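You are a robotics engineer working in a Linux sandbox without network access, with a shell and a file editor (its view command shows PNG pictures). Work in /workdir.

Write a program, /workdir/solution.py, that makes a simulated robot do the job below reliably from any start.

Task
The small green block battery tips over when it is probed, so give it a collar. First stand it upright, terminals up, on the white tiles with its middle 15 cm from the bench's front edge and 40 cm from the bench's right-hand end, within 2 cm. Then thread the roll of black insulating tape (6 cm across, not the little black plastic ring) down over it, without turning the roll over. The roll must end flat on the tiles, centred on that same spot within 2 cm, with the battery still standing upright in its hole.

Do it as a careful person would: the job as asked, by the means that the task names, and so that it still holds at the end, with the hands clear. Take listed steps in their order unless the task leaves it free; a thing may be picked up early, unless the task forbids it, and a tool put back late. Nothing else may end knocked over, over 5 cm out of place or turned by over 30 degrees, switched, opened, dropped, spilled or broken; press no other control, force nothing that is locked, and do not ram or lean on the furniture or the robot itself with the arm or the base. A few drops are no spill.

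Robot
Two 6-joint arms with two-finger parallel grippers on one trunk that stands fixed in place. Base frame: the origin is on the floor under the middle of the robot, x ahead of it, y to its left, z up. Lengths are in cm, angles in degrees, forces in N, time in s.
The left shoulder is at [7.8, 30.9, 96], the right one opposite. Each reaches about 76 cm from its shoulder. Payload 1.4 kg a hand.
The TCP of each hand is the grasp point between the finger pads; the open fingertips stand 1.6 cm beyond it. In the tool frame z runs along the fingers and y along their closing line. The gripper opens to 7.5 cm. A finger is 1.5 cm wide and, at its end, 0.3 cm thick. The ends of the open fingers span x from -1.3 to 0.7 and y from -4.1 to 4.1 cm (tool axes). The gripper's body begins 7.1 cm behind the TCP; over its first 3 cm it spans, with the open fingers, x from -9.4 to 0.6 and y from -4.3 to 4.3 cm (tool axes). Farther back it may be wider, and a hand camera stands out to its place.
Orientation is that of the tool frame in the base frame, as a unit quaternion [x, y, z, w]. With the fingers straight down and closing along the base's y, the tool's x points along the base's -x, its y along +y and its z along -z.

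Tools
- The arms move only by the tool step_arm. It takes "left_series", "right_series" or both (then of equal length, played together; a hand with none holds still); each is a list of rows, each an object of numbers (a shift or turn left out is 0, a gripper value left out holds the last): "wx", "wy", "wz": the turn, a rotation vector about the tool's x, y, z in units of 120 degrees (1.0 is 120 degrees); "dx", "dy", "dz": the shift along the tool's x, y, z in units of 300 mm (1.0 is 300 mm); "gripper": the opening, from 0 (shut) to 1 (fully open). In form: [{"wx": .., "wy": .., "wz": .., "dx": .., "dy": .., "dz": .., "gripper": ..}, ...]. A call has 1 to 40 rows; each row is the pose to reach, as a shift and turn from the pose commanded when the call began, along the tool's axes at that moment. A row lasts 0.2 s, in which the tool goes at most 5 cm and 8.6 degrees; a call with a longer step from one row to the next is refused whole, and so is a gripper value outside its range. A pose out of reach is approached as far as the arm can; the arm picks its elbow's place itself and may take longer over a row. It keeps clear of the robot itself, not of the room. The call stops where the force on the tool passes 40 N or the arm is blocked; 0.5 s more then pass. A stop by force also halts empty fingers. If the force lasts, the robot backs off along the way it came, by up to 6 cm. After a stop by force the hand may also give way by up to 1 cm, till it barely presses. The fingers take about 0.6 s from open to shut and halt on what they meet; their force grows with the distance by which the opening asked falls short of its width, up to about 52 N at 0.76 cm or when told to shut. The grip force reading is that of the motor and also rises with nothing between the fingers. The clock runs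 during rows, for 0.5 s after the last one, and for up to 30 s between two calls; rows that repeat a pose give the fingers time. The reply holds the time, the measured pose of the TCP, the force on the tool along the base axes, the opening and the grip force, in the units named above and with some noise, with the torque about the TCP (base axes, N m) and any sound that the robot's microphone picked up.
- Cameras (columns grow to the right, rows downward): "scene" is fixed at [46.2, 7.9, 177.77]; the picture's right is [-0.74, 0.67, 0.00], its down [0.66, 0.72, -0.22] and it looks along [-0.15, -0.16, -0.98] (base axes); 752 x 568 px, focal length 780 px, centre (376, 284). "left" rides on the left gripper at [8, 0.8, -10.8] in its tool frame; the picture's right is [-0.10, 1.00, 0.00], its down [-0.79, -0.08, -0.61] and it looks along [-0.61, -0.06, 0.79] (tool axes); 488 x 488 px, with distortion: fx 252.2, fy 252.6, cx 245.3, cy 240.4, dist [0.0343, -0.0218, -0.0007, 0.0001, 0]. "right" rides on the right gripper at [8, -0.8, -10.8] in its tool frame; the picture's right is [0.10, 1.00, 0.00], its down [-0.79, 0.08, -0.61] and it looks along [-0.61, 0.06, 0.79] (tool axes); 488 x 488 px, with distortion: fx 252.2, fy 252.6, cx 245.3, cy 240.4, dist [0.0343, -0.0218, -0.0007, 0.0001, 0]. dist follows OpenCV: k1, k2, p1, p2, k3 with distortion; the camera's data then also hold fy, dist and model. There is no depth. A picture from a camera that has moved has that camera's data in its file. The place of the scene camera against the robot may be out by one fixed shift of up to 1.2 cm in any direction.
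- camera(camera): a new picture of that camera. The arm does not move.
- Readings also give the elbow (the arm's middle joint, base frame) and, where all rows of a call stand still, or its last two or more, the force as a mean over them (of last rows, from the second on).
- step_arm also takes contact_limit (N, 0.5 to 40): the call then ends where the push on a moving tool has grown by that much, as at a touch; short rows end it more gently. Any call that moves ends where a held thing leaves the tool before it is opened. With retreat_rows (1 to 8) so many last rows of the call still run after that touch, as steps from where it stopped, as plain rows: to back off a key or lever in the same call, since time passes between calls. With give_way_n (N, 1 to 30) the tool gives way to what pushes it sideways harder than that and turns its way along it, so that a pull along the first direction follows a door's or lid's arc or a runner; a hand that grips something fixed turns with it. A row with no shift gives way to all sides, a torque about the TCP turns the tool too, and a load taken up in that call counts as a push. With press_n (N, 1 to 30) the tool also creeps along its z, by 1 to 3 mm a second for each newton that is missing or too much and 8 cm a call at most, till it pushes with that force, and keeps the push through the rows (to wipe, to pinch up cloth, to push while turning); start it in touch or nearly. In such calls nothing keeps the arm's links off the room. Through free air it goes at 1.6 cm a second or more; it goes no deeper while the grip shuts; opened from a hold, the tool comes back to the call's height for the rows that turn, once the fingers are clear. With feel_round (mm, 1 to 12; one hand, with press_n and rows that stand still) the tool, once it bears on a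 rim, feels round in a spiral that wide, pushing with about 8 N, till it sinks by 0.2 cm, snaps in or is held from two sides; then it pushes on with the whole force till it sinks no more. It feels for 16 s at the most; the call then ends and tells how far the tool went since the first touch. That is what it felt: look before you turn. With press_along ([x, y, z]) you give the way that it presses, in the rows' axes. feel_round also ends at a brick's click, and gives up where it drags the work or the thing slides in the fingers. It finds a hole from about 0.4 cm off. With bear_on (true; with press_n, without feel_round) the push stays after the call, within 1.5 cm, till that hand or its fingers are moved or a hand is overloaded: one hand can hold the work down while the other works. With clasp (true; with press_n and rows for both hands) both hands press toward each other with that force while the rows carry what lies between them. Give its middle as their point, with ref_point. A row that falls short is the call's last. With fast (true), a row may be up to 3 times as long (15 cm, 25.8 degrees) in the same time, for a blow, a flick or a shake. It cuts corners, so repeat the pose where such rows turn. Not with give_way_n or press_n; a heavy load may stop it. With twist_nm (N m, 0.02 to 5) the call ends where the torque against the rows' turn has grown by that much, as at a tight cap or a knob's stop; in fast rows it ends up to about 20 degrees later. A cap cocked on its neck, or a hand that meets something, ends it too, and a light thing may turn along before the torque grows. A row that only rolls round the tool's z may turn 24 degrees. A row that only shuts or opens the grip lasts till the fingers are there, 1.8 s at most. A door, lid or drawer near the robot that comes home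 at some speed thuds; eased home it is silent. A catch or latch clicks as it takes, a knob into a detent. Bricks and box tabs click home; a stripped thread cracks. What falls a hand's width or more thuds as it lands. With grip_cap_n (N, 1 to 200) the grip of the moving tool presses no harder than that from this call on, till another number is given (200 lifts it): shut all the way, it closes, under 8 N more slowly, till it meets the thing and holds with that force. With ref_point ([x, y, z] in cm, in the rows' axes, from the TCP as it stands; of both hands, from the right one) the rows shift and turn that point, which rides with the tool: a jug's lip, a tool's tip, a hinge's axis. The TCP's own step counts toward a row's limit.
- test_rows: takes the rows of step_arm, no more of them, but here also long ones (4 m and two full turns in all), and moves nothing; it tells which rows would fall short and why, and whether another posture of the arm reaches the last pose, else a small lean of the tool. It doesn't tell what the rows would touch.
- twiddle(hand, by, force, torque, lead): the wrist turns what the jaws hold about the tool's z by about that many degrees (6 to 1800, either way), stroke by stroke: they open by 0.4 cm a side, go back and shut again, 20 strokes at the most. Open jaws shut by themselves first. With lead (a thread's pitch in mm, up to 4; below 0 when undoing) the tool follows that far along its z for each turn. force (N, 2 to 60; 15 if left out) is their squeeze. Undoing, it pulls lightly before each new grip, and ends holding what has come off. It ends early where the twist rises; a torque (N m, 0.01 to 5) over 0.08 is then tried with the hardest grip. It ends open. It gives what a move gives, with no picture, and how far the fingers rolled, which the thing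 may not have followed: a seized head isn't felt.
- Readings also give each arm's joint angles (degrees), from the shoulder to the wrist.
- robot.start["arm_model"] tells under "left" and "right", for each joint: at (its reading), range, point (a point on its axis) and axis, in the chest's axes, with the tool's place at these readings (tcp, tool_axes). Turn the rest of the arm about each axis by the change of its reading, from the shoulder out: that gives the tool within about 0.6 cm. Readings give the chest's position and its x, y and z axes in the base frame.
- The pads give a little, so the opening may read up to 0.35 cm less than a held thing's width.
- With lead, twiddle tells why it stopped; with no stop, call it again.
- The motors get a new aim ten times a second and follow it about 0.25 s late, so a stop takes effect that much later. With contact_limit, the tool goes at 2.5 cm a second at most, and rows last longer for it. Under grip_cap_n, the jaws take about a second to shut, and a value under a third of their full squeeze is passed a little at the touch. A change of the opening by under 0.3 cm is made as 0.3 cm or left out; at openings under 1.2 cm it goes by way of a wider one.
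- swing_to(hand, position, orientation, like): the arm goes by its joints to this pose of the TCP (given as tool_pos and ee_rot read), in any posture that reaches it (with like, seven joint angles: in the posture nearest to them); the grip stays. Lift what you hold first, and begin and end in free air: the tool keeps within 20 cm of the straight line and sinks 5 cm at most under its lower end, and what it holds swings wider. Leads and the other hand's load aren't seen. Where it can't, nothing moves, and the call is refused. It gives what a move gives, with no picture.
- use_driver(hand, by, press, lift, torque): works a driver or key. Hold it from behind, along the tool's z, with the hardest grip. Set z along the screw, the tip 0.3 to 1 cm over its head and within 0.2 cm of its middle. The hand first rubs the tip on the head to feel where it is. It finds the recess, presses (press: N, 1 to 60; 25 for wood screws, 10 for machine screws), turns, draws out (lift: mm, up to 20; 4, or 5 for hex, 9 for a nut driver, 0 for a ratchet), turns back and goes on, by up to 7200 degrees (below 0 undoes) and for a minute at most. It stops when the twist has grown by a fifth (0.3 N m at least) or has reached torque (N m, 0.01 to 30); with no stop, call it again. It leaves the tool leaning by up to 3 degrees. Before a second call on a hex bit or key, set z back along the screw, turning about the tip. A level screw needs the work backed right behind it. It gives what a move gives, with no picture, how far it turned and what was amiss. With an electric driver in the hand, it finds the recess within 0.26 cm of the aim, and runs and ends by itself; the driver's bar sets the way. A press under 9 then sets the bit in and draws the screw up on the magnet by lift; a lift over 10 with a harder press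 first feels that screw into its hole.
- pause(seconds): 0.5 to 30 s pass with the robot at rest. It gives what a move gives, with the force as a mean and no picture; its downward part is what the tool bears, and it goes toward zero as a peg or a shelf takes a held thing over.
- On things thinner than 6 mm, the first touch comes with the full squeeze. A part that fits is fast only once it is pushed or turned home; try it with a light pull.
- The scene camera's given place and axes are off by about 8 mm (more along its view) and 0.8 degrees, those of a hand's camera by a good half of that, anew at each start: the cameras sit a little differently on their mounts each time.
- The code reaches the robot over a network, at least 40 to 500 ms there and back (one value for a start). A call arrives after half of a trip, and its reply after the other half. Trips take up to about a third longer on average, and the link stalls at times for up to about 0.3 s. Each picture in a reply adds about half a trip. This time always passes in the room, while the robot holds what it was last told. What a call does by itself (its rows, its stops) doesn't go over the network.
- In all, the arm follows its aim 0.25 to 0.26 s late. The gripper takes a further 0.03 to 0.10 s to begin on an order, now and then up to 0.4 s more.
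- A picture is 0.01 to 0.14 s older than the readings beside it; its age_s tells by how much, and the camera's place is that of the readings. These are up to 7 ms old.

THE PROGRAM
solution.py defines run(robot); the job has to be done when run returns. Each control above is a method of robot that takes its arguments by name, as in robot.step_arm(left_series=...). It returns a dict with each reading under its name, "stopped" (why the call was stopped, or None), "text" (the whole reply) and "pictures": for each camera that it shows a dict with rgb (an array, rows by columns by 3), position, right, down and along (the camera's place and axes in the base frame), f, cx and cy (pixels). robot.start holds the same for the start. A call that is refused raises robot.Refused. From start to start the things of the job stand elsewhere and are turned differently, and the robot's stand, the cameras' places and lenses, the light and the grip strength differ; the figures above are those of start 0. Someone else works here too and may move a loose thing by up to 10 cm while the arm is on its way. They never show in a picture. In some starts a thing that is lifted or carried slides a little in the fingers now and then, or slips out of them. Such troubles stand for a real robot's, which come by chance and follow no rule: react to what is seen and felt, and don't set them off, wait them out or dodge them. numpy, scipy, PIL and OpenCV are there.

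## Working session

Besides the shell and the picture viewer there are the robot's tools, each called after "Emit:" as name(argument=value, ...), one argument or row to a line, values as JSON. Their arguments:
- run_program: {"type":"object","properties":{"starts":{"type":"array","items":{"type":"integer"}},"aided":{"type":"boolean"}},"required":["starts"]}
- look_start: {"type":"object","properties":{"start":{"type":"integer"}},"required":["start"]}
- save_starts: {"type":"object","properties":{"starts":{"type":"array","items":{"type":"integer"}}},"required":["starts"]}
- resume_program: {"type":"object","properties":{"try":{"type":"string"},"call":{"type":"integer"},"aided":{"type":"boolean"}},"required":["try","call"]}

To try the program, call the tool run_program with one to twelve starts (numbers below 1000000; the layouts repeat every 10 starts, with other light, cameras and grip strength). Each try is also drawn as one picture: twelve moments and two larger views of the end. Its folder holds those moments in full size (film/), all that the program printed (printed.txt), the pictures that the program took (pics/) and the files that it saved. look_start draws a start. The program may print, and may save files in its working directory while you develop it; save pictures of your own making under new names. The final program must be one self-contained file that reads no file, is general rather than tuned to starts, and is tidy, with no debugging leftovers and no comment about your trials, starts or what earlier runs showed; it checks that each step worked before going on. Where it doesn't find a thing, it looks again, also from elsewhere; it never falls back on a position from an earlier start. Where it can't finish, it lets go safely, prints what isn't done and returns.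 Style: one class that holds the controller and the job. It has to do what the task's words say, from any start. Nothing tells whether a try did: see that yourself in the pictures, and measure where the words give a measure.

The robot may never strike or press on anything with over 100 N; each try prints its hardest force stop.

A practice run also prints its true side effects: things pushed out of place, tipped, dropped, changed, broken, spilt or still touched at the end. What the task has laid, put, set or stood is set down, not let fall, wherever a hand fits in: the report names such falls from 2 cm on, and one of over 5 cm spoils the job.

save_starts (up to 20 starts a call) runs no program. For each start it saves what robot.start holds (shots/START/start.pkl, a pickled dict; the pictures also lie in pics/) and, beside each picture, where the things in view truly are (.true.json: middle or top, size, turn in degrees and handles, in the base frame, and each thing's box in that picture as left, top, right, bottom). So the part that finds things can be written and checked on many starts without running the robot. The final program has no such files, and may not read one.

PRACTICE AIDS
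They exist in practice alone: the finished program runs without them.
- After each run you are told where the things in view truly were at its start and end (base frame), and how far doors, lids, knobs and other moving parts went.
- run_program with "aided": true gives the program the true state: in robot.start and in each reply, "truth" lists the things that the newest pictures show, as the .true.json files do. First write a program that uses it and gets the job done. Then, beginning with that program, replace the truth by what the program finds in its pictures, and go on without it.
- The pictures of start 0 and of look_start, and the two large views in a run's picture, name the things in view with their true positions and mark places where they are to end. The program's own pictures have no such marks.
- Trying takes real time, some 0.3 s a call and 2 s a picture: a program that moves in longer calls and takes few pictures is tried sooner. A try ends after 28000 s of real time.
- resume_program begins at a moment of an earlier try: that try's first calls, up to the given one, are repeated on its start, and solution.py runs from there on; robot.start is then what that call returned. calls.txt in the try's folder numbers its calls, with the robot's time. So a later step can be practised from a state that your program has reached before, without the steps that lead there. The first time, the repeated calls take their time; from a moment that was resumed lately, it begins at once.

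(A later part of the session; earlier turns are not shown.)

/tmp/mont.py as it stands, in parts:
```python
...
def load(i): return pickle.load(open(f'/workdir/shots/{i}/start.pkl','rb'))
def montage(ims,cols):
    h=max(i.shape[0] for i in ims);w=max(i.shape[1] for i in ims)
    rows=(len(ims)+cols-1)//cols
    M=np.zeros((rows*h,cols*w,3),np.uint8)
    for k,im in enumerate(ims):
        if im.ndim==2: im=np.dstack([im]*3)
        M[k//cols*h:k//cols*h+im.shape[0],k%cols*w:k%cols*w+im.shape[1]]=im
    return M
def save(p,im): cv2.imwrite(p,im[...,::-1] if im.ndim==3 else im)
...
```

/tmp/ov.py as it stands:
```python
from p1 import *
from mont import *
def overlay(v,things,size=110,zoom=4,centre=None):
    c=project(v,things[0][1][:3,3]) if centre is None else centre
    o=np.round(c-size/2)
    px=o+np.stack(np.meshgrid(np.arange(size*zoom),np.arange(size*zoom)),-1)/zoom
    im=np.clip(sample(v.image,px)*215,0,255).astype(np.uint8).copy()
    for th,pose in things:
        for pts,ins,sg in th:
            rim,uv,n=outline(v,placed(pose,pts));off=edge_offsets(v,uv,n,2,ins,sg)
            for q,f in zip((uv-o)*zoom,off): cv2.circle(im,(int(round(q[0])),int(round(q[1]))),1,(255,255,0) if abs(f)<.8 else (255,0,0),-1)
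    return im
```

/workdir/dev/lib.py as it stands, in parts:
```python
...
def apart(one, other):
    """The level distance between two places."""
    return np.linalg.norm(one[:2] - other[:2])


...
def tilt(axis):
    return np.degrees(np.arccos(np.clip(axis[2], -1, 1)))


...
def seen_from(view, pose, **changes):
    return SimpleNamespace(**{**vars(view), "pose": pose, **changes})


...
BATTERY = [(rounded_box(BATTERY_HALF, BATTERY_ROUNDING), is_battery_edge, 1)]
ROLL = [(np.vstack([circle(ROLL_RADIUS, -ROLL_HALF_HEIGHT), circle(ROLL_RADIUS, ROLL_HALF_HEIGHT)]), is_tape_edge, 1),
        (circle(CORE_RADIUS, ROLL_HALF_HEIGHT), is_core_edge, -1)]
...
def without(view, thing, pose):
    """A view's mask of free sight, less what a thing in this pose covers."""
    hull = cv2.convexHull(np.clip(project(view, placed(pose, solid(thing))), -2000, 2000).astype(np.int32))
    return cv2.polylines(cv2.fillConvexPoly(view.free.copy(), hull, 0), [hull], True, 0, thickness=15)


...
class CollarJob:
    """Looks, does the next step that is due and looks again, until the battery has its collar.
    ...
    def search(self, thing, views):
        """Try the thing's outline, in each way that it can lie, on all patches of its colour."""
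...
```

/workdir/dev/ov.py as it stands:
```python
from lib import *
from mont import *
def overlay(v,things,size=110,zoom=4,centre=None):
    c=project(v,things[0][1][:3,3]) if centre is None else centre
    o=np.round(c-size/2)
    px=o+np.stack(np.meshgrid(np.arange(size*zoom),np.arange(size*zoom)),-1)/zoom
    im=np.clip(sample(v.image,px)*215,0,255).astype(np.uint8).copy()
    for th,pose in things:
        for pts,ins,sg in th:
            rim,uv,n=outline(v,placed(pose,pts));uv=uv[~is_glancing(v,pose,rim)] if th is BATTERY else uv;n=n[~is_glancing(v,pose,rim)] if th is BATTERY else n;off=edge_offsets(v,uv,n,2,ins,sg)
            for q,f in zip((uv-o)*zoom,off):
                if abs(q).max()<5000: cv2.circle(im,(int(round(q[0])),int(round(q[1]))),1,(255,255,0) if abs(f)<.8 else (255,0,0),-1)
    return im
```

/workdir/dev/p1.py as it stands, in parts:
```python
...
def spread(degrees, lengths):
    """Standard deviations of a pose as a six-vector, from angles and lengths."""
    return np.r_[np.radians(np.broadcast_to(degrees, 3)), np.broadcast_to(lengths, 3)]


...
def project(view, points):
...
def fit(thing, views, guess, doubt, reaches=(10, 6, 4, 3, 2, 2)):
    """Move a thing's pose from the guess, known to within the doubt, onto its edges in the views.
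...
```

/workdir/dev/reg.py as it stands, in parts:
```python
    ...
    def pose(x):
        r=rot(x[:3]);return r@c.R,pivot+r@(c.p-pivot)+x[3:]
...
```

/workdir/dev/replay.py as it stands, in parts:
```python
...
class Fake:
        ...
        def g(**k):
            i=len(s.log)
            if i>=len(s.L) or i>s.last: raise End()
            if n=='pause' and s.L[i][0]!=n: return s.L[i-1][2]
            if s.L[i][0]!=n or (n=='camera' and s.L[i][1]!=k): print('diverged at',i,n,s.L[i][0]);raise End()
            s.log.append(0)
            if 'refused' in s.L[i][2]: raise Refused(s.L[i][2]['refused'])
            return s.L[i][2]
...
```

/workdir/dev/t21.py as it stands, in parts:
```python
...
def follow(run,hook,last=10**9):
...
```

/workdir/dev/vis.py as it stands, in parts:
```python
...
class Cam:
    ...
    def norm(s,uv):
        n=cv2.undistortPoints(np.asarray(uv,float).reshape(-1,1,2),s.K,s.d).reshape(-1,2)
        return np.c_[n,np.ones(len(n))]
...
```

```bash
cd /workdir; cut -c1-170 runs/020_start502/trace.txt | sed -n '18,62p'; cat dev/p1c.py; cat dev/t21.py
```

```text
[43] look r n3 d0.10/0.2 B [ 0.02 -0.04  2.27] t0 y-0 R [-10.46   0.9    0.95] t0 y-0
[44] settle miss [0.12 0.12 0.01] 0.3
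[45] look r n3 d0.04/0.1 B [ 0.02 -0.04  2.27] t0 y-0 R [-10.46   0.91   0.96] t0 y-0
[45] settle miss [ 0.14  0.09 -0.01] 0.2
[48] look r n3 d0.03/0.1 B [ 0.02 -0.04  2.27] t0 y-0 R held [-10.48   0.87   2.32] t0.3 in[0.21 0.01 1.13]
[48] pick right roll of tape h30 l20 gap 6.08
[49] carry miss [-0.19  0.01 -0.04]
[50] look r n5 d0.09/0.1 B [ 0.02 -0.06  2.27] t0 y-1 R held [-0.2  -0.01  6.84] t0.3 in[0.21 0.01 1.12]
[51] settle miss [ 0.05  0.15 -0.04] 0.3
[52] look r n5 d0.03/0.0 B [ 0.02 -0.05  2.27] t0 y-1 R held [0.06 0.11 6.63] t0.3 in[0.21 0.   1.12]
[56] settle miss [ 0.17 -0.    0.11] 0.2
[57] look r n3 d0.05/0.0 B [ 0.   -0.04  2.27] t0 y-0 R held [ 0.15 -0.03  5.96] t0.4 in[0.21 0.01 1.12]
[61] settle miss [0.01 0.03 0.03] 0.2
[62] look r n4 d0.04/0.1 B [ 0.   -0.04  2.27] t0 y-0 R held [0.03 0.   5.94] t0.1 in[0.22 0.01 1.12]
[69] look r n5 d0.04/0.1 B None R [-0.49 -0.01  0.96] t0 y-0
[72] look r n6 d0.17/0.2 B None R [-0.5  -0.02  0.95] t0 y-0
[77] look l n4 d0.26/0.9 B None R [-0.5  -0.02  0.96] t0 y-0
[82] look r n5 d0.10/0.1 B None R [-0.49 -0.01  0.94] t0 y-0
[87] look l n4 d0.08/0.2 B None R [-0.49 -0.03  0.95] t0 y-0
[90] look r n4 d0.15/0.3 B None R [-0.5   0.01  0.95] t0 y-0
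[93] look r n5 d0.13/0.3 B None R [-0.51 -0.01  0.95] t0 y-0
[96] look l n6 d0.53/0.6 B None R [-0.48 -0.03  0.95] t0 y-0
[99] look r n4 d0.02/0.3 B None R [-0.48 -0.03  0.95] t0 y-0
[102] look l n4 d0.17/0.2 B None R [-0.49 -0.02  0.95] t0 y-0
[105] look r n3 d0.05/0.2 B None R [-0.49 -0.02  0.95] t0 y-0
[108] look l n5 d0.22/0.6 B None R [-0.49 -0.02  0.95] t0 y-0
[111] look r n6 d0.28/1.0 B None R [-0.49 -0.02  0.95] t0 y-0
[116] look l n4 d0.26/1.1 B None R [-0.5  -0.02  0.95] t0 y-0
[121] look r n5 d0.05/0.1 B None R [-0.49 -0.01  0.95] t0 y-0
[126] look l n4 d0.18/0.3 B None R [-0.5  -0.01  0.95] t0 y-0
[129] look r n4 d0.13/0.3 B None R [-0.51  0.01  0.95] t0 y-0
[132] look r n5 d0.14/0.4 B None R [-0.51 -0.01  0.95] t0 y-0
[135] look l n5 d0.30/0.5 B None R [-0.48 -0.01  0.95] t0 y-0
[138] look r n4 d0.07/0.3 B None R [-0.48 -0.01  0.95] t0 y-0
[141] look l n5 d0.07/0.2 B None R [-0.49 -0.03  0.95] t0 y-0
[144] look r n3 d0.02/0.1 B None R [-0.49 -0.03  0.95] t0 y-0
[147] look l n4 d0.15/0.4 B None R [-0.49 -0.03  0.95] t0 y-0
[150] look r n6 d0.24/0.9 B None R [-0.49 -0.02  0.95] t0 y-0
[155] look l n4 d0.37/1.1 B None R [-0.5  -0.02  0.95] t0 y-0
[160] look r n5 d0.02/0.1 B None R [-0.49 -0.02  0.95] t0 y-0
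[165] look l n4 d0.07/0.1 B None R [-0.51 -0.03  0.95] t0 y-0
[168] look r n4 d0.10/0.3 B None R [-0.51 -0.    0.95] t0 y-0
[171] look r n5 d0.09/0.4 B None R [-0.51 -0.01  0.95] t0 y-0
[174] look l n6 d0.25/0.5 B None R [-0.48 -0.03  0.95] t0 y-0
[177] look r n4 d0.09/0.3 B None R [-0.48 -0.03  0.95] t0 y-0


def read_joints(arm, reply, name):
    """An arm's joint angles, made finer than they are read by the reading of its tool's pose."""
    joints = np.radians(reply[f"{name}_joint angles"])[arm.moving]
    read = make_pose(Rotation.from_quat(reply[f"{name}_ee_rot"]).as_matrix(), reply[f"{name}_tool_pos"])
    reached, slopes = forward(arm, joints)
    weights = np.radians(0.04) / spread(0.07, 0.02)
    miss, slopes = weights * difference(reached, read), weights[:, None] * slopes
    return joints + np.linalg.solve(slopes.T @ slopes + np.eye(6), miss @ slopes)


def make_hand(start, name):
    """All that is known of one arm.

    `joints` are as read and `aim` as commanded; `pose` is the true pose of the tool,
    which the readings miss by `error`; `load` is the pose of what it holds, in the tool's axes.
    """
    arm = make_arm(start["arm_model"][name], start["chest position"])
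    joints = read_joints(arm, start, name)
    pose = forward(arm, joints)[0]
    mount = np.linalg.inv(pose) @ make_view(start["pictures"][name]).pose
    return SimpleNamespace(name=name, arm=arm, joints=joints, aim=joints, pose=pose, gap=start[f"{name}_finger_gap"],
                           stated_mount=mount, mount=mount, lag=JOINT_LAG.copy(), parked=False,
                           error=np.zeros(12), covariance=None, last_seen=None, held=None, load=None)


def error_slopes(arm, joints):
    """How the tool's pose depends on offsets of the joints, a turn in the tool's axes and a shift."""
    pose, slopes = forward(arm, joints)
    return np.c_[slopes, np.vstack([pose[:3, :3], np.zeros((3, 3))]), np.eye(6)[:, 3:]]


def true_pose(hand, joints):
    return nudged(forward(hand.arm, joints)[0], error_slopes(hand.arm, joints) @ hand.error)


def true_inverse(hand, pose, joints=None):
    """Like inverse, for a pose that the tool is truly to have."""
    if joints is None:
        joints = inverse(hand.arm, pose)[0]
    return inverse(hand.arm, nudged(pose, -error_slopes(hand.arm, joints) @ hand.error), joints)


def hand_balls(gap):
    """Balls that enclose fingers, gripper and camera: x, y, z in the tool's axes, and radius."""
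    side = np.array([[-0.1, gap / 2 + 0.1, 1.0, 0.7], [-0.5, gap / 2 + 0.4, -0.5, 1.0], [-1.2, gap / 2 + 1, -2.5, 1.5],
                     [-2.0, gap / 2 + 1.8, -5.2, 2.2], [-1.5, 2.5, -8.8, 2.5], [-7.8, 2.8, -8.7, 2.2],
                     [8.0, 0.6, -11.3, 3.0], [0.0, 0.0, -15.0, 4.5]])
    return np.vstack([side, side * [1, -1, 1, 1]])


def beside_fingers(camera, gap):
    """A mask of the pixels that the hand doesn't cover; the camera's pose is given in the tool's axes."""
    mask = np.ones_like(camera.free)
    finger = np.array([[0.7, -0.4, 2.0], [0.7, 0.9, 2.0], [0.7, 5, -5.5], [0.7, 6, -9], [-9.4, -0.3, -7.1]])
    for side in (-1, 1):
        cv2.fillPoly(mask, [project(camera, (finger + [0, gap / 2, 0]) * [1, side, 1]).astype(np.int32)], 0)
    mask[int(project(camera, np.array([0.7, 0, -4]))[1]):] = 0
    return mask


def room_at(place, posts):
    return np.min(np.linalg.norm(posts[:, :2] - place[:2], axis=1) - posts[:, 3], initial=20)


def clearance(pose, balls, posts):
    """The least distance between balls that ride with a pose and posts (x, y, top, radius)."""
    places = placed(pose, balls[:, :3])
    posts = posts[np.linalg.norm(posts[:, :2] - pose[:2, 3], axis=1) < 22]
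    aside = np.linalg.norm(places[:, None, :2] - posts[:, :2], axis=2) - posts[:, 3]
    above = places[:, 2:] - posts[:, 2]
    return np.min(np.hypot(np.maximum(aside, 0), np.maximum(above, 0)) - balls[:, 3:], initial=10)


# ---------------------------------------------------------------- battery and roll

def solid(thing):
    return thing.parts[0][0]


def width(thing, load):
    """How wide a thing is between the fingers, with this pose in the tool's frame."""
    return np.ptp(placed(load, solid(thing))[:, 1])


def upper_axis(pose):
    """The one of a thing's own axes that points most nearly up."""
    index = abs(pose[2, :3]).argmax()
    return np.eye(3)[index] * np.sign(pose[2, index])


def rested(thing, pose, height):
    """The nearest pose in which the thing lies flat on this level."""
    axis = pose[:3, :3] @ upper_axis(pose)
    level = make_pose(turn(np.cross(axis, UP) / np.sinc(tilt(axis) / 180)) @ pose[:3, :3], pose[:3, 3])
    return shifted(level, UP * (height - placed(level, solid(thing))[:, 2].min()))


def posts_of(thing):
    top = placed(thing.pose, solid(thing))[:, 2].max() + TERMINAL_HEIGHT
    if thing.parts is ROLL:
        return np.array([[*thing.pose[:2, 3], top, ROLL_RADIUS]])
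    return np.array([[*place[:2], top, 1.6] for place in placed(thing.pose, np.outer([-1.3, 0, 1.3], UP))])


def without(view, thing, pose):
    """A view's mask of free sight, less what a thing in this pose covers."""
    hull = cv2.convexHull(np.clip(project(view, placed(pose, solid(thing))), -2000, 2000).astype(np.int32))
    return cv2.polylines(cv2.fillConvexPoly(view.free.copy(), hull, 0), [hull], True, 0, thickness=15)


def colour_patches(view, thing):
    """Sight lines to the patches of a picture that have the thing's telling colour."""
    colours = cv2.GaussianBlur(view.image, (0, 0), 0.7)
    mask = is_green(colours)
    if thing.parts is ROLL:
        near_black = cv2.dilate(is_black(colours).astype(np.uint8), np.ones((7, 7), np.uint8)) > 0
        mask = is_tan(colours) & near_black
    mask = cv2.morphologyEx(mask.astype(np.uint8), cv2.MORPH_CLOSE, np.ones((5, 5), np.uint8))
    stats = cv2.connectedComponentsWithStats(mask)[2][1:]
    stats = stats[stats[:, cv2.CC_STAT_AREA] > 25]
    if len(stats) == 0:
        return np.zeros((0, 3)), np.zeros(0)
    return sight_lines(view, stats[:, :2] + stats[:, 2:4] / 2), stats[:, 2:4].max(axis=1) / view.lens[0, 0]


def terminal_evidence(view, pose):
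    """Positive if a view shows the terminals at the battery's +z end, negative if at the other."""
    towards = (view.pose[:3, 3] - pose[:3, 3]) @ pose[:3, :3]
    end, distance = np.sign(towards[2]), np.linalg.norm(towards)
    facing = (abs(towards[2]) - BATTERY_HALF[2]) / distance
    studs = np.vstack([circle(0.15, BATTERY_HALF[2] + 0.1, 6) + [x, 0, 0] for x in (-0.64, 0.64)])
    face = np.array([[x, y, BATTERY_HALF[2]] for x in (-1.05, -0.1, 0.1, 1.05) for y in (-0.55, 0, 0.55)])
    colours = sample(view.image, project(view, placed(pose, np.array([studs, face]) * [1, 1, end])))
    greenness = (colours[..., 1] - colours[..., 0]) / (colours[..., 1] + colours[..., 0] + 1e-3)
    studs, face = np.median(greenness[0]), np.percentile(greenness[1], 75)
    if facing < 0.3 or face < 0.1:
        return 0.0
    return end * facing * (0.6 - np.clip(studs / face, 0.2, 1)) / distance
# in-hand fits from the logs, following the recorded calls (no control)
from replay import *
import time
def follow(run,hook,last=10**9):
    L=pickle.load(open(f'/workdir/runs/{run}/log.pkl','rb'));r=Fake(L);j=CollarJob(r)
    j.find_bench(np.zeros(2));i=len(r.log)
    while i<min(len(L),last):
        n,k,q=L[i]
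        if 'refused' in q: i+=1;continue
        h=j.hands[k.get('hand') or k.get('camera') or ('left' if 'left_series' in k else 'right')]
        if n=='camera':
            r.log=[0]*i;v=j.look(h);hook(j,i,h,v)
        else:
            g=[x['gripper'] for x in k.get(h.name+'_series',[]) if 'gripper' in x]
            if g and g[-1]==0:
                t=min([t for t in (j.battery,j.roll) if t.pose is not None],key=lambda t:apart(t.pose[:3,3],h.pose[:3,3]))
                h.load=np.linalg.inv(h.pose)@t.pose;h.load[1,3]=0;j.forget(t);h.held=t
            elif g and h.held:
                h.held.pose=rested(h.held,h.pose@h.load,j.bench.height);h.held=None
            try: j.check(h,q)
            except RuntimeError as e: print(i,e)
        i+=1
    return j
if __name__=='__main__':
    ims=[]
    def hook(j,i,h,v):
        if h.held is j.battery and len(ims)<lim:
            cam=seen_from(v,h.mount,free=beside_fingers(seen_from(v,h.mount),h.gap));f=fit(BATTERY,[cam],h.load,spread(.01,.001),(2,))
            im=overlay(v,things(j)[:1],150,2,np.array([250,225]));P=h.pose@h.load
            cv2.putText(im,f'{i} s{f.support:.2f} c{f.conflict:.2f} t{tilt(P[:3,2]):.1f} h{j.height(j.battery,P):.2f}',(5,290),0,.55,(255,0,255),2);ims.append(im)
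    for s,last,lim in ((3,26,4),(5,25,7),(4,33,12),(1,31,15),(6,31,18)):
        follow(f'007_start{s}',hook,last)
    save('m_a.png',montage(ims,6))
```

```bash
cd /workdir; cat dev/p1b.py
```

```text
# ---------------------------------------------------------------- the bench

def tile_grid(views):
    """The height and the offsets of the square grid that most lines of the views lie on."""
    offsets = np.arange(0, TILE, 0.1)
    best_score, best = -1, None
    for height in np.arange(60, 92, 0.25):
        votes = np.zeros((2, len(offsets)))
        for view in views:
            for line, axis, ends in level_lines(view, height):
                misses = (ends[0, axis] - offsets + TILE / 2) % TILE - TILE / 2
                votes[axis] += np.sqrt(line.length) * line.strength * np.exp(-(misses / 1.3) ** 2)
        if votes.max(axis=1).sum() > best_score:
            best_score, best = votes.max(axis=1).sum(), (height, offsets[votes.argmax(axis=1)])
    return SimpleNamespace(height=best[0], joints=best[1], corner=np.full(2, -np.inf))


def match_joints(view, bench, pivot, covariance, squaring=np.zeros(3)):
    """The change of the camera's pose, about the pivot, that lays its lines on the bench's joints.

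    Returns the change, its covariance and the number of lines that fit.
    """
    def solve(chosen, change):
        sights, along, anchors, noise = (np.concatenate(column) for column in zip(*chosen))
        for _ in range(3):
            pose = pivoted(view.pose, pivot, change)
            rays = sights @ pose[:3, :3].T
            normals = np.cross(along, anchors - pose[:3, 3])
            scale = view.lens[0, 0] / np.linalg.norm(normals @ pose[:3, :2], axis=1) / noise
            misses = (normals * rays).sum(axis=1) * scale
            by_shift = np.cross(along, rays)
            slopes = np.c_[np.cross(rays, normals) + np.cross(pose[:3, 3] - pivot, by_shift), by_shift] * scale[:, None]
            remaining = np.linalg.inv(slopes.T @ slopes + stiffness)
            step = -remaining @ (slopes.T @ misses + stiffness @ change)
            change = change + step
        cost = ((misses + slopes @ step) ** 2).sum() + change @ stiffness @ change
        return SimpleNamespace(chosen=chosen, change=change, covariance=remaining, cost=cost)

    stiffness = np.linalg.inv(covariance)
    first = np.r_[squaring, 0, 0, 0]
    candidates = []
    for line, axis, ends in level_lines(seen_from(view, pivoted(view.pose, pivot, first)), bench.height):
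        anchor = np.r_[ends[0, :2], bench.height]
        anchor[axis] = bench.joints[axis] + TILE * np.round((anchor[axis] - bench.joints[axis]) / TILE)
        if anchor[axis] > bench.corner[axis] and ends[:, 1 - axis].mean() > bench.corner[1 - axis]:
            candidates.append((line.ends, [np.eye(3)[1 - axis]] * 2, [anchor] * 2, [0.15 + 12 / line.length] * 2))
    best = nothing = SimpleNamespace(chosen=[], change=np.zeros(6), covariance=covariance, cost=0.0)
    best_score = 0
    for seed in range(min(5, len(candidates))):
        state = nothing
        for candidate in candidates[seed:] + candidates[:seed]:
            wider = solve(state.chosen + [candidate], state.change if state.chosen else first)
            if wider.cost < state.cost + 14:
                state = wider
        score = sum(6 + 2 / noise[0] for *_, noise in state.chosen) - state.cost
        if score > best_score:
            best_score, best = score, state
    return best.change, best.covariance, len(best.chosen)


def bench_edge(views, bench, axis):
    """Where the joints that run along this axis begin, or None if the views don't show that from near by."""
    stations = np.arange(-90, 90, 0.1)
    joint, bare = np.zeros((2, len(stations)))
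    for view, row in itertools.product(views, range(-3, 4)):
        points = np.full((len(stations), 3), bench.height)
        points[:, axis], points[:, 1 - axis] = stations, bench.joints[1 - axis] + row * TILE
        across = np.array([-0.7, -0.1, 0, 0.1, 0.7])[:, None, None] * np.eye(3)[1 - axis]
        shades = sample(view.image[..., 0], project(view, points + across))
        ground, middle = shades[[0, -1]].min(axis=0), shades[1:-1].min(axis=0)
        seen = (ground > 0.4) & (np.linalg.norm(points - view.pose[:3, 3], axis=1) < 50)
        dark = seen & (middle < 0.85 * ground)
        if dark.sum() > 80:
            joint += dark
            bare += seen & (middle > 0.93 * ground)
    edge = np.cumsum(bare - joint).argmax()
    inside, outside = slice(edge, edge + 40), slice(max(edge - 40, 0), edge)
    if joint[inside].sum() > 25 + 2 * bare[inside].sum() and bare[outside].sum() > 25 + 2 * joint[outside].sum():
        return stations[edge]
    return None


# ---------------------------------------------------------------- arms

def make_arm(model, chest):
    moving = [index for index, (low, high) in enumerate(model["range"]) if high > low]
    limits = np.radians(model["range"])[moving]
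    limits[2, 0] = LEAST_BEND
    axes = np.array(model["axis"])[moving]
    return SimpleNamespace(moving=moving, limits=limits, at=np.radians(model["at"])[moving],
                           points=np.array(model["point"])[moving] + chest,
                           axes=axes / np.linalg.norm(axes, axis=1)[:, None],
                           tool=make_pose(square_up(model["tool_axes"]), np.add(model["tcp"], chest)))


def forward(arm, joints):
    """The tool's pose at these joint angles, and how it turns and shifts with each of them."""
    carried = np.eye(4)
    points, axes = [], []
    for point, axis, angle in zip(arm.points, arm.axes, joints - arm.at):
        points.append(placed(carried, point))
        axes.append(carried[:3, :3] @ axis)
        rotation = turn(axis * angle)
        carried = carried @ make_pose(rotation, point - rotation @ point)
    pose = carried @ arm.tool
    return pose, np.c_[axes, np.cross(axes, pose[:3, 3] - points)].T


def inverse(arm, pose, joints=None):
    """Joint angles for a pose, and how many degrees they keep from their limits.

    For a pose out of reach: the angles that come nearest, and minus the distance that is left.
    """
    if joints is None:
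        outward = bearing(pose[:3, 3] - arm.points[0])
        roll = (outward - bearing(pose[:3, 1]) + 270) % 360 - 180
        joints = np.radians([outward * arm.axes[0, 2], 45, 65, 50, 90, np.clip(-roll * arm.axes[5, 2], -110, 110)])
    weights = np.array([20, 20, 20, 1, 1, 1])
    low, high = arm.limits.T
    for _ in range(25):
        reached, slopes = forward(arm, joints)
        miss, slopes = weights * difference(reached, pose), weights[:, None] * slopes
        if np.linalg.norm(miss) < 0.002:
            return joints, np.degrees(abs(arm.limits - joints[:, None]).min())
        slopes[:, np.where(miss @ slopes < 0, joints <= low, joints >= high)] = 0
        step = np.linalg.solve(slopes.T @ slopes + 0.3 * np.eye(6), miss @ slopes)
        joints = np.clip(joints + step * 0.45 / max(abs(step).max(), 0.45), low, high)
        if abs(step).max() < 1e-5:
            break
    return joints, -np.linalg.norm(miss)
```

```bash
cd /workdir/dev; grep -n "^def fit" -B48 -A62 p1.py | sed -n 1,135p; cat replay.py
```

```text
356-
357-
358-# A thing is a list of convex parts: their points, a test of the colours on both sides
359-# of the outline, and the sign of the step in brightness on the way out.
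360-BATTERY = [(rounded_box(BATTERY_HALF, BATTERY_ROUNDING), is_battery_edge, 1)]
361-ROLL = [(np.vstack([circle(ROLL_RADIUS, -ROLL_HALF_HEIGHT), circle(ROLL_RADIUS, ROLL_HALF_HEIGHT)]), is_tape_edge, 1),
362-        (circle(CORE_RADIUS, ROLL_HALF_HEIGHT), is_core_edge, -1)]
363-
364-
365-def is_glancing(view, pose, rim):
366-    """Which points of the battery's outline bound a face seen so flat that its gloss mirrors the tiles."""
367-    points, towards = (rim - pose[:3, 3]) @ pose[:3, :3], (view.pose[:3, 3] - rim) @ pose[:3, :3]
368-    facing = np.sign(points) * towards * (abs(points) > BATTERY_HALF - 1.1 * BATTERY_ROUNDING)
369-    return facing.max(axis=1) < 0.33 * np.linalg.norm(towards, axis=1)
370-
371-
372-def outline(view, points):
373-    """Points along a convex part's outline, their pixels and the outward normals there."""
374-    pixels = project(view, points)
375-    hull = cv2.convexHull(pixels.astype(np.float32), returnPoints=False).ravel()
376-    following = np.roll(hull, -1)
377-    sides = pixels[following] - pixels[hull]
378-    lengths = np.linalg.norm(sides, axis=1) + 1e-9
379-    walked = np.cumsum(lengths)
380-    stations = np.linspace(0, walked[-1], int(np.clip(walked[-1] / 2, 24, 200)), endpoint=False)
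381-    side = np.searchsorted(walked, stations, side="right")
382-    left_over = ((walked[side] - stations) / lengths[side])[:, None]
383-    rim = left_over * points[hull[side]] + (1 - left_over) * points[following[side]]
384-    return rim, project(view, rim), sides[side] @ [[0, -1], [1, 0]] / lengths[side][:, None]
385-
386-
387-def edge_offsets(view, pixels, normals, reach, is_edge, sign):
388-    """How far along each normal the part's edge lies in the picture (NaN if none is seen)."""
389-    steps = np.arange(-reach - 2, reach + 2.1, 0.5)
390-    colours = sample(view.image, pixels[:, None] + steps[:, None] * normals[:, None])
391-    slope = sign * (colours[:, 5:-3, 0] ** 2 - colours[:, 3:-5, 0] ** 2)    # squared: light, not grey levels
392-    if sign > 0:
393-        fitting = is_edge(colours[:, :-8], colours[:, 8:])
394-    else:
395-        fitting = is_edge(colours[:, 2:-6], colours[:, 8:]) & (slope > 0.02)
396-    before, peak, after = slope[:, :-2], slope[:, 1:-1], slope[:, 2:]
397-    steps = steps[5:-5]
398-    merit = np.where(fitting[:, 1:-1] & (peak >= before) & (peak > after), peak / (1 + (steps / reach) ** 2), 0)
399-    best = np.arange(len(merit)), merit.argmax(axis=1)
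400-    bend = np.maximum(2 * peak[best] - before[best] - after[best], 1e-6)
401-    return np.where(merit[best] > 0, steps[best[1]] + 0.25 * (after[best] - before[best]) / bend, np.nan)
402-
403-
404:def fit(thing, views, guess, doubt, reaches=(10, 6, 4, 3, 2, 2)):
405-    """Move a thing's pose from the guess, known to within the doubt, onto its edges in the views.
406-
407-    The result tells which share of the outline in free sight lies on edges (support) and
408-    which share has bare tiles just inside it or the battery's green just outside (conflict).
409-    """
410-    pose = guess
411-    stiffness = np.diag(doubt ** -2.0)
412-    for reach in reaches:
413-        normal_matrix, pull = stiffness.copy(), stiffness @ -difference(guess, pose)
414-        in_sight, on_edge, wrong = [], 0, 0
415-        for view, (points, is_edge, sign) in itertools.product(views, thing):
416-            rim, pixels, normals = outline(view, placed(pose, points))
417-            beside = pixels + np.multiply.outer([-2.5, 2.5], normals)
418-            inner, outer = sample(view.image, beside)
419-            free = sample(view.free, beside)[1] > 0.5
420-            if thing is BATTERY:
421-                free &= ~is_glancing(view, pose, rim)
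422-                wrong += np.sum(free & is_green(outer) & (outer[:, 0] < 0.5))
423-            offsets = np.where(free, edge_offsets(view, pixels, normals, reach, is_edge, sign), np.nan)
424-            in_sight += free.tolist()
425-            on_edge += np.sum(abs(offsets) < 0.8)
426-            wrong += np.sum(free & is_pale(inner) & (sign > 0))
427-            by_shift = np.stack([((project(view, rim + 0.01 * axis) - pixels) * normals).sum(axis=1) / 0.01
428-                                 for axis in np.eye(3)], axis=1)
429-            slopes = np.c_[np.cross(rim - pose[:3, 3], by_shift), by_shift]
430-            weights = np.nan_to_num(1 / (1 + (offsets / (0.25 * reach)) ** 2))
431-            normal_matrix += slopes.T @ (slopes * weights[:, None])
432-            pull += slopes.T @ (weights * np.nan_to_num(offsets))
433-        pose = nudged(pose, np.linalg.solve(normal_matrix, pull))
434-    support, conflict = np.array([on_edge, wrong]) / max(sum(in_sight), 0.5 * len(in_sight))
435-    return SimpleNamespace(pose=pose, support=support, conflict=conflict, merit=support - 2 * conflict, views=views)
"""replay.py RUN [first last [cols]] : feeds recorded replies to the run's own code or (NEW=1) the present code; draws looks."""
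import sys,pickle,os
from ov import *
import lib
np.set_printoptions(precision=2,suppress=True,linewidth=200)
class Refused(Exception): pass
class End(BaseException): pass
class Fake:
    Refused=Refused
    def __init__(s,L,last=10**9): s.L=L;s.start=L[0][2];s.log=[0];s.last=last
    def __getattr__(s,n):
        def g(**k):
            i=len(s.log)
            if i>=len(s.L) or i>s.last: raise End()
            if n=='pause' and s.L[i][0]!=n: return s.L[i-1][2]
            if s.L[i][0]!=n or (n=='camera' and s.L[i][1]!=k): print('diverged at',i,n,s.L[i][0]);raise End()
            s.log.append(0)
            if 'refused' in s.L[i][2]: raise Refused(s.L[i][2]['refused'])
            return s.L[i][2]
        return g
def replay(run,last=10**9,hook=None):
    L=pickle.load(open(f'/workdir/runs/{run}/log.pkl','rb'));r=Fake(L,last);j=CollarJob(r);look=j.look
    def lk(h,**k):
        v=look(h,**k)
        if hook: hook(j,len(r.log),h,v)
        return v
    j.look=lk
    try: j.run()
    except End: pass
    return j,L
def things(j):
    out=[]
    for t in (j.battery,j.roll):
        for h in j.hands.values():
            if h.held is t: out.append((t.parts,h.pose@h.load))
        if t.pose is not None: out.append((t.parts,t.pose))
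    return out
if __name__=='__main__':
    a,b=int(sys.argv[2]),int(sys.argv[3]);ims=[]
    def hook(j,i,h,v):
        if a<=i<=b:
            im=overlay(v,things(j),int(os.environ.get('S',300)),int(os.environ.get('Z',2)),np.array([250,int(os.environ.get('S',300))/2]))
            im=cv2.resize(im,(450,450),interpolation=cv2.INTER_AREA);cv2.putText(im,str(i),(5,25),0,.8,(255,0,255),2);ims.append(im)
    replay(sys.argv[1],b,hook)
    save('m_a.png',montage(ims,4))
```

```bash
cd /workdir/dev; nproc; cat > t51.py <<'E'
# collect views of the collared battery
from t21 import *
import glob,multiprocessing as mp
def one(run):
    out=[]
    def hook(j,i,h,v):
        if j.roll.pose is not None and not h.held and apart(j.roll.pose[:3,3],j.spot)<2:
            out.append((run,i,seen_from(v,v.pose,hand=None),j.roll.pose,j.battery.pose,j.bench))
    try: follow(run,hook,110)
    except BaseException as e: print(run,repr(e))
    return out
if __name__=='__main__':
    runs=[f.split('/')[-2] for p in ('015','016','020') for f in sorted(glob.glob(f'/workdir/runs/{p}_*/log.pkl'))]
    with mp.Pool(4) as p: R=sum(p.map(one,runs),[])
    pickle.dump(R,open('collared.pkl','wb'));print(len(R))
E
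time OMP_NUM_THREADS=1 python3 t51.py 2>&1 | tail; cat > t52.py <<'E'
from replay import *
R=pickle.load(open('collared.pkl','rb'))
import lib
_fit=lib.fit
for run,i,v,rp,bp,bench in R:
    row=[]
    for mode in 'AB':
        j=CollarJob.__new__(CollarJob);j.bench=bench
        j.battery=SimpleNamespace(name='b',parts=BATTERY,pose=None,evidence=0);j.roll=SimpleNamespace(name='r',parts=ROLL,pose=rp)
        j.cells=np.zeros((2,2,3));j.clutter=np.zeros((2,2),bool)
        res=[]
        lib.fit=lambda *a,**k:(res.append(_fit(*a,**k)),res[-1])[1]
        j.search(j.battery,[v if mode=='A' else seen_from(v,v.pose,free=without(v,j.roll,rp))])
        b=max(res,key=lambda r:r.merit,default=None)
        row.append('-' if b is None else f"{mode} {'ok ' if j.battery.pose is not None else 'NO '}m{b.merit:.2f} s{b.support:.2f} c{b.conflict:.2f} d{apart(b.pose[:3,3],rp[:3,3]):.2f} t{tilt(b.pose[:3,2]):3.0f}")
    print(run,i,f"dist {np.linalg.norm(v.pose[:3,3]-rp[:3,3]):.0f}",*row,sep=' | ')
E
python3 t52.py
```

```text
2
61 the roll of tape has slipped out of the fingers
63 the battery has slipped out of the fingers
37 the left arm was stopped: stopped in row 11 (left hand): the force on the tool passed its limit at 40 N (the readings are from after the stop); the commanded pose is now the measured one
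39 the left arm was stopped: stopped in row 8 (left hand): the force on the tool passed its limit at 40 N (the readings are from after the stop); the commanded pose is now the measured one
41 the left arm was stopped: stopped in row 8 (left hand): the force on the tool passed its limit at 40 N (the readings are from after the stop); the commanded pose is now the measured one
43 the left arm was stopped: stopped in row 6 (left hand): the force on the tool passed its limit at 40 N (the readings are from after the stop); the commanded pose is now the measured one
56 the roll of tape has slipped out of the fingers
64 the roll of tape has slipped out of the fingers
38
015_start464 | 78 | dist 20 | A NO m0.30 s0.30 c0.00 d0.15 t  0 | B NO m0.00 s0.00 c0.00 d1.38 t 90
015_start470 | 98 | dist 21 | A NO m-0.02 s0.29 c0.15 d1.84 t 90 | B NO m0.20 s0.20 c0.00 d1.28 t 90
015_start471 | 83 | dist 20 | A NO m0.26 s0.26 c0.00 d0.07 t  0 | B NO m0.07 s0.07 c0.00 d0.07 t  0
015_start472 | 85 | dist 21 | A NO m0.02 s0.14 c0.06 d0.09 t  0 | B NO m0.00 s0.00 c0.00 d1.42 t 90
015_start473 | 74 | dist 19 | A NO m-0.23 s0.23 c0.23 d0.56 t  0 | B NO m0.28 s0.28 c0.00 d0.11 t  0
015_start474 | 71 | dist 21 | A NO m0.12 s0.34 c0.11 d0.15 t  0 | B NO m0.00 s0.00 c0.00 d1.28 t 90
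015_start476 | 80 | dist 21 | A NO m0.03 s0.18 c0.08 d0.15 t  0 | B NO m0.00 s0.00 c0.00 d1.47 t 90
015_start477 | 77 | dist 20 | A NO m0.25 s0.34 c0.04 d1.92 t 90 | B NO m0.20 s0.20 c0.00 d1.94 t 90
015_start478 | 66 | dist 21 | A NO m0.31 s0.31 c0.00 d0.05 t  0 | B NO m0.00 s0.00 c0.00 d1.37 t 90
015_start479 | 85 | dist 21 | A NO m0.12 s0.22 c0.05 d0.15 t  0 | B NO m0.00 s0.00 c0.00 d1.51 t 90
015_start485 | 73 | dist 20 | A NO m0.26 s0.26 c0.00 d0.08 t  0 | B NO m0.04 s0.04 c0.00 d1.08 t 90
016_start476 | 67 | dist 20 | A NO m-0.21 s0.27 c0.24 d0.28 t  0 | B NO m0.00 s0.00 c0.00 d1.52 t 90
016_start480 | 74 | dist 19 | A NO m-0.08 s0.28 c0.18 d2.17 t 90 | B NO m0.27 s0.27 c0.00 d0.07 t  0
016_start481 | 85 | dist 20 | A NO m-0.17 s0.25 c0.21 d0.27 t  0 | B NO m0.00 s0.00 c0.00 d1.50 t 90
016_start482 | 77 | dist 21 | A NO m0.28 s0.28 c0.00 d0.22 t  0 | B NO m0.02 s0.02 c0.00 d1.48 t 90
016_start483 | 73 | dist 20 | A NO m-0.21 s0.24 c0.22 d2.13 t 90 | B NO m0.28 s0.28 c0.00 d0.07 t  0
016_start484 | 80 | dist 20 | A NO m-0.25 s0.25 c0.25 d0.37 t  0 | B NO m0.08 s0.08 c0.00 d0.06 t  0
016_start486 | 81 | dist 21 | A NO m0.05 s0.19 c0.07 d1.60 t 90 | B NO m0.00 s0.00 c0.00 d1.62 t 90
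016_start487 | 72 | dist 21 | A NO m0.11 s0.24 c0.06 d1.96 t 90 | B NO m0.21 s0.21 c0.00 d0.18 t  0
016_start488 | 80 | dist 21 | A NO m0.22 s0.22 c0.00 d0.11 t  0 | B NO m0.00 s0.00 c0.00 d1.55 t 90
016_start489 | 82 | dist 20 | A NO m0.19 s0.28 c0.04 d1.55 t 90 | B NO m0.02 s0.02 c0.00 d0.77 t 90
016_start490 | 79 | dist 19 | A NO m-0.17 s0.25 c0.21 d2.17 t 90 | B NO m0.27 s0.27 c0.00 d0.01 t  0
016_start495 | 81 | dist 20 | A NO m0.09 s0.28 c0.09 d1.91 t 90 | B NO m0.18 s0.18 c0.00 d0.03 t  0
020_start500 | 65 | dist 19 | A NO m0.11 s0.25 c0.07 d0.78 t  0 | B NO m0.27 s0.27 c0.00 d0.03 t  0
020_start501 | 60 | dist 21 | A NO m-0.22 s0.18 c0.20 d0.98 t 90 | B NO m0.02 s0.02 c0.00 d1.60 t 90
020_start502 | 68 | dist 21 | A NO m0.02 s0.11 c0.04 d0.46 t  0 | B NO m0.00 s0.00 c0.00 d1.35 t 90
020_start502 | 71 | dist 32 | A NO m0.28 s0.28 c0.00 d0.39 t  0 | B NO m0.00 s0.00 c0.00 d0.35 t  0
020_start502 | 76 | dist 29 | A NO m0.24 s0.29 c0.02 d0.19 t  0 | B NO m0.00 s0.00 c0.00 d0.53 t  0
020_start502 | 81 | dist 32 | A NO m0.04 s0.04 c0.00 d0.90 t 90 | B NO m0.00 s0.00 c0.00 d0.32 t  0
020_start502 | 86 | dist 34 | A NO m0.03 s0.30 c0.14 d0.43 t  0 | B NO m0.00 s0.00 c0.00 d2.03 t 90
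020_start502 | 89 | dist 35 | A NO m0.44 s0.44 c0.00 d0.28 t  0 | B NO m0.00 s0.00 c0.00 d0.46 t  0
020_start502 | 92 | dist 41 | A NO m-0.05 s0.33 c0.19 d2.13 t 90 | B NO m-0.12 s0.00 c0.06 d2.24 t 90
020_start502 | 95 | dist 39 | A NO m0.23 s0.23 c0.00 d2.71 t 90 | B NO m0.00 s0.00 c0.00 d1.76 t 90
020_start502 | 98 | dist 43 | - | -
020_start502 | 101 | dist 45 | A NO m0.23 s0.23 c0.00 d1.07 t  0 | B NO m0.00 s0.00 c0.00 d2.27 t 90
020_start502 | 104 | dist 50 | - | -
020_start502 | 107 | dist 59 | - | -
020_start503 | 67 | dist 20 | A NO m-0.18 s0.22 c0.20 d0.82 t  0 | B NO m0.30 s0.30 c0.00 d0.08 t  0
real	4m9.594s
user	7m29.959s
sys	0m6.917s
```

```bash
cd /workdir/dev; sed -n 192,215p p1.py; sed -n 330,357p p1.py; cat ov.py; cat > t53.py <<'E'
from replay import *
R=pickle.load(open('collared.pkl','rb'));ims=[]
for run,i,v,rp,bp,bench in R[:12]+R[23:35]:
    c=project(v,rp[:3,3]+[0,0,1.5]);s=int(252*5.5/np.linalg.norm(v.pose[:3,3]-rp[:3,3]))
    im=cv2.getRectSubPix((v.image*255).clip(0,255).astype(np.uint8),(2*s,2*s),tuple(map(float,c)))
    im=cv2.resize(im,(300,300),interpolation=cv2.INTER_CUBIC)
    t=''
    if bp is not None:
        f=fit(BATTERY,[v],bp,spread([.3,.3,3],[1,1,.04]));g=fit(BATTERY,[v],bp,spread(1,1),(2,));t=f"s{f.support:.2f} c{f.conflict:.2f} | s{g.support:.2f} c{g.conflict:.2f}"
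    cv2.putText(im,f'{run[-3:]} {t}',(3,14),0,.42,(255,0,255),1);ims.append(im)
save('m_a.png',montage(ims,6))
E
python3 t53.py
```

```text
def is_green(colour):
    red, green, blue = np.moveaxis(colour, -1, 0)
    return (2 * green > red + blue + 0.06) & (green > red + 0.015) & (green > blue)


def is_tan(colour):
    red, green, blue = np.moveaxis(colour, -1, 0)
    return (red > 1.18 * blue + 0.02) & (green > 1.06 * blue) & (red > green)


def is_black(colour):
    return (colour.max(axis=-1) < 0.48) & (np.ptp(colour, axis=-1) < 0.08)


def is_pale(colour):
    return (colour.min(axis=-1) > 0.58) & ~is_green(colour) & ~is_tan(colour)


def ridge_points(view):
    """Middles and normals of thin dark lines on a pale ground, to a fraction of a pixel."""
    red = view.image[..., 0]
    best = None
        dark = patch < (np.percentile(patch, 5) + np.percentile(patch, 70)) / 2
        _, labels, stats, _ = cv2.connectedComponentsWithStats(
            cv2.morphologyEx(dark.astype(np.uint8), cv2.MORPH_OPEN, np.ones((9, 9), np.uint8)))
        if len(stats) < 2:
            return None
        finger = 1 + stats[1:, cv2.CC_STAT_AREA].argmax()
        rows = slice(stats[finger, cv2.CC_STAT_TOP], stats[finger, cv2.CC_STAT_TOP] + 8)
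        ray = mount[:3, :3] @ sight_lines(views[0], pixels[rows][labels[rows] == finger].mean(axis=0))[0]
        equations.append(np.eye(3) - np.outer(ray, ray) / (ray @ ray))
        values.append(equations[-1] @ tip)
    place, misfit = np.linalg.lstsq(np.vstack(equations), np.concatenate(values), rcond=None)[:2]
    return make_pose(mount[:3, :3], place) if misfit[0] < 0.17 ** 2 else None


# ---------------------------------------------------------------- fitting outlines

def is_battery_edge(inner, outer):
    return is_green(inner) & ~is_green(outer) & (outer[..., 0] > np.minimum(inner + 0.15, 1.35 * inner + 0.03)[..., 0])


def is_tape_edge(inner, outer):
    return is_black(inner) & ~is_black(outer) & (outer[..., 0] > inner[..., 0] + 0.15)


def is_core_edge(inner, outer):
    return is_tan(inner) & is_black(outer)


from lib import *
from mont import *
def overlay(v,things,size=110,zoom=4,centre=None):
    c=project(v,things[0][1][:3,3]) if centre is None else centre
    o=np.round(c-size/2)
    px=o+np.stack(np.meshgrid(np.arange(size*zoom),np.arange(size*zoom)),-1)/zoom
    im=np.clip(sample(v.image,px)*215,0,255).astype(np.uint8).copy()
    for th,pose in things:
        for pts,ins,sg in th:
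            rim,uv,n=outline(v,placed(pose,pts));uv=uv[~is_glancing(v,pose,rim)] if th is BATTERY else uv;n=n[~is_glancing(v,pose,rim)] if th is BATTERY else n;off=edge_offsets(v,uv,n,2,ins,sg)
            for q,f in zip((uv-o)*zoom,off):
                if abs(q).max()<5000: cv2.circle(im,(int(round(q[0])),int(round(q[1]))),1,(255,255,0) if abs(f)<.8 else (255,0,0),-1)
    return im
```

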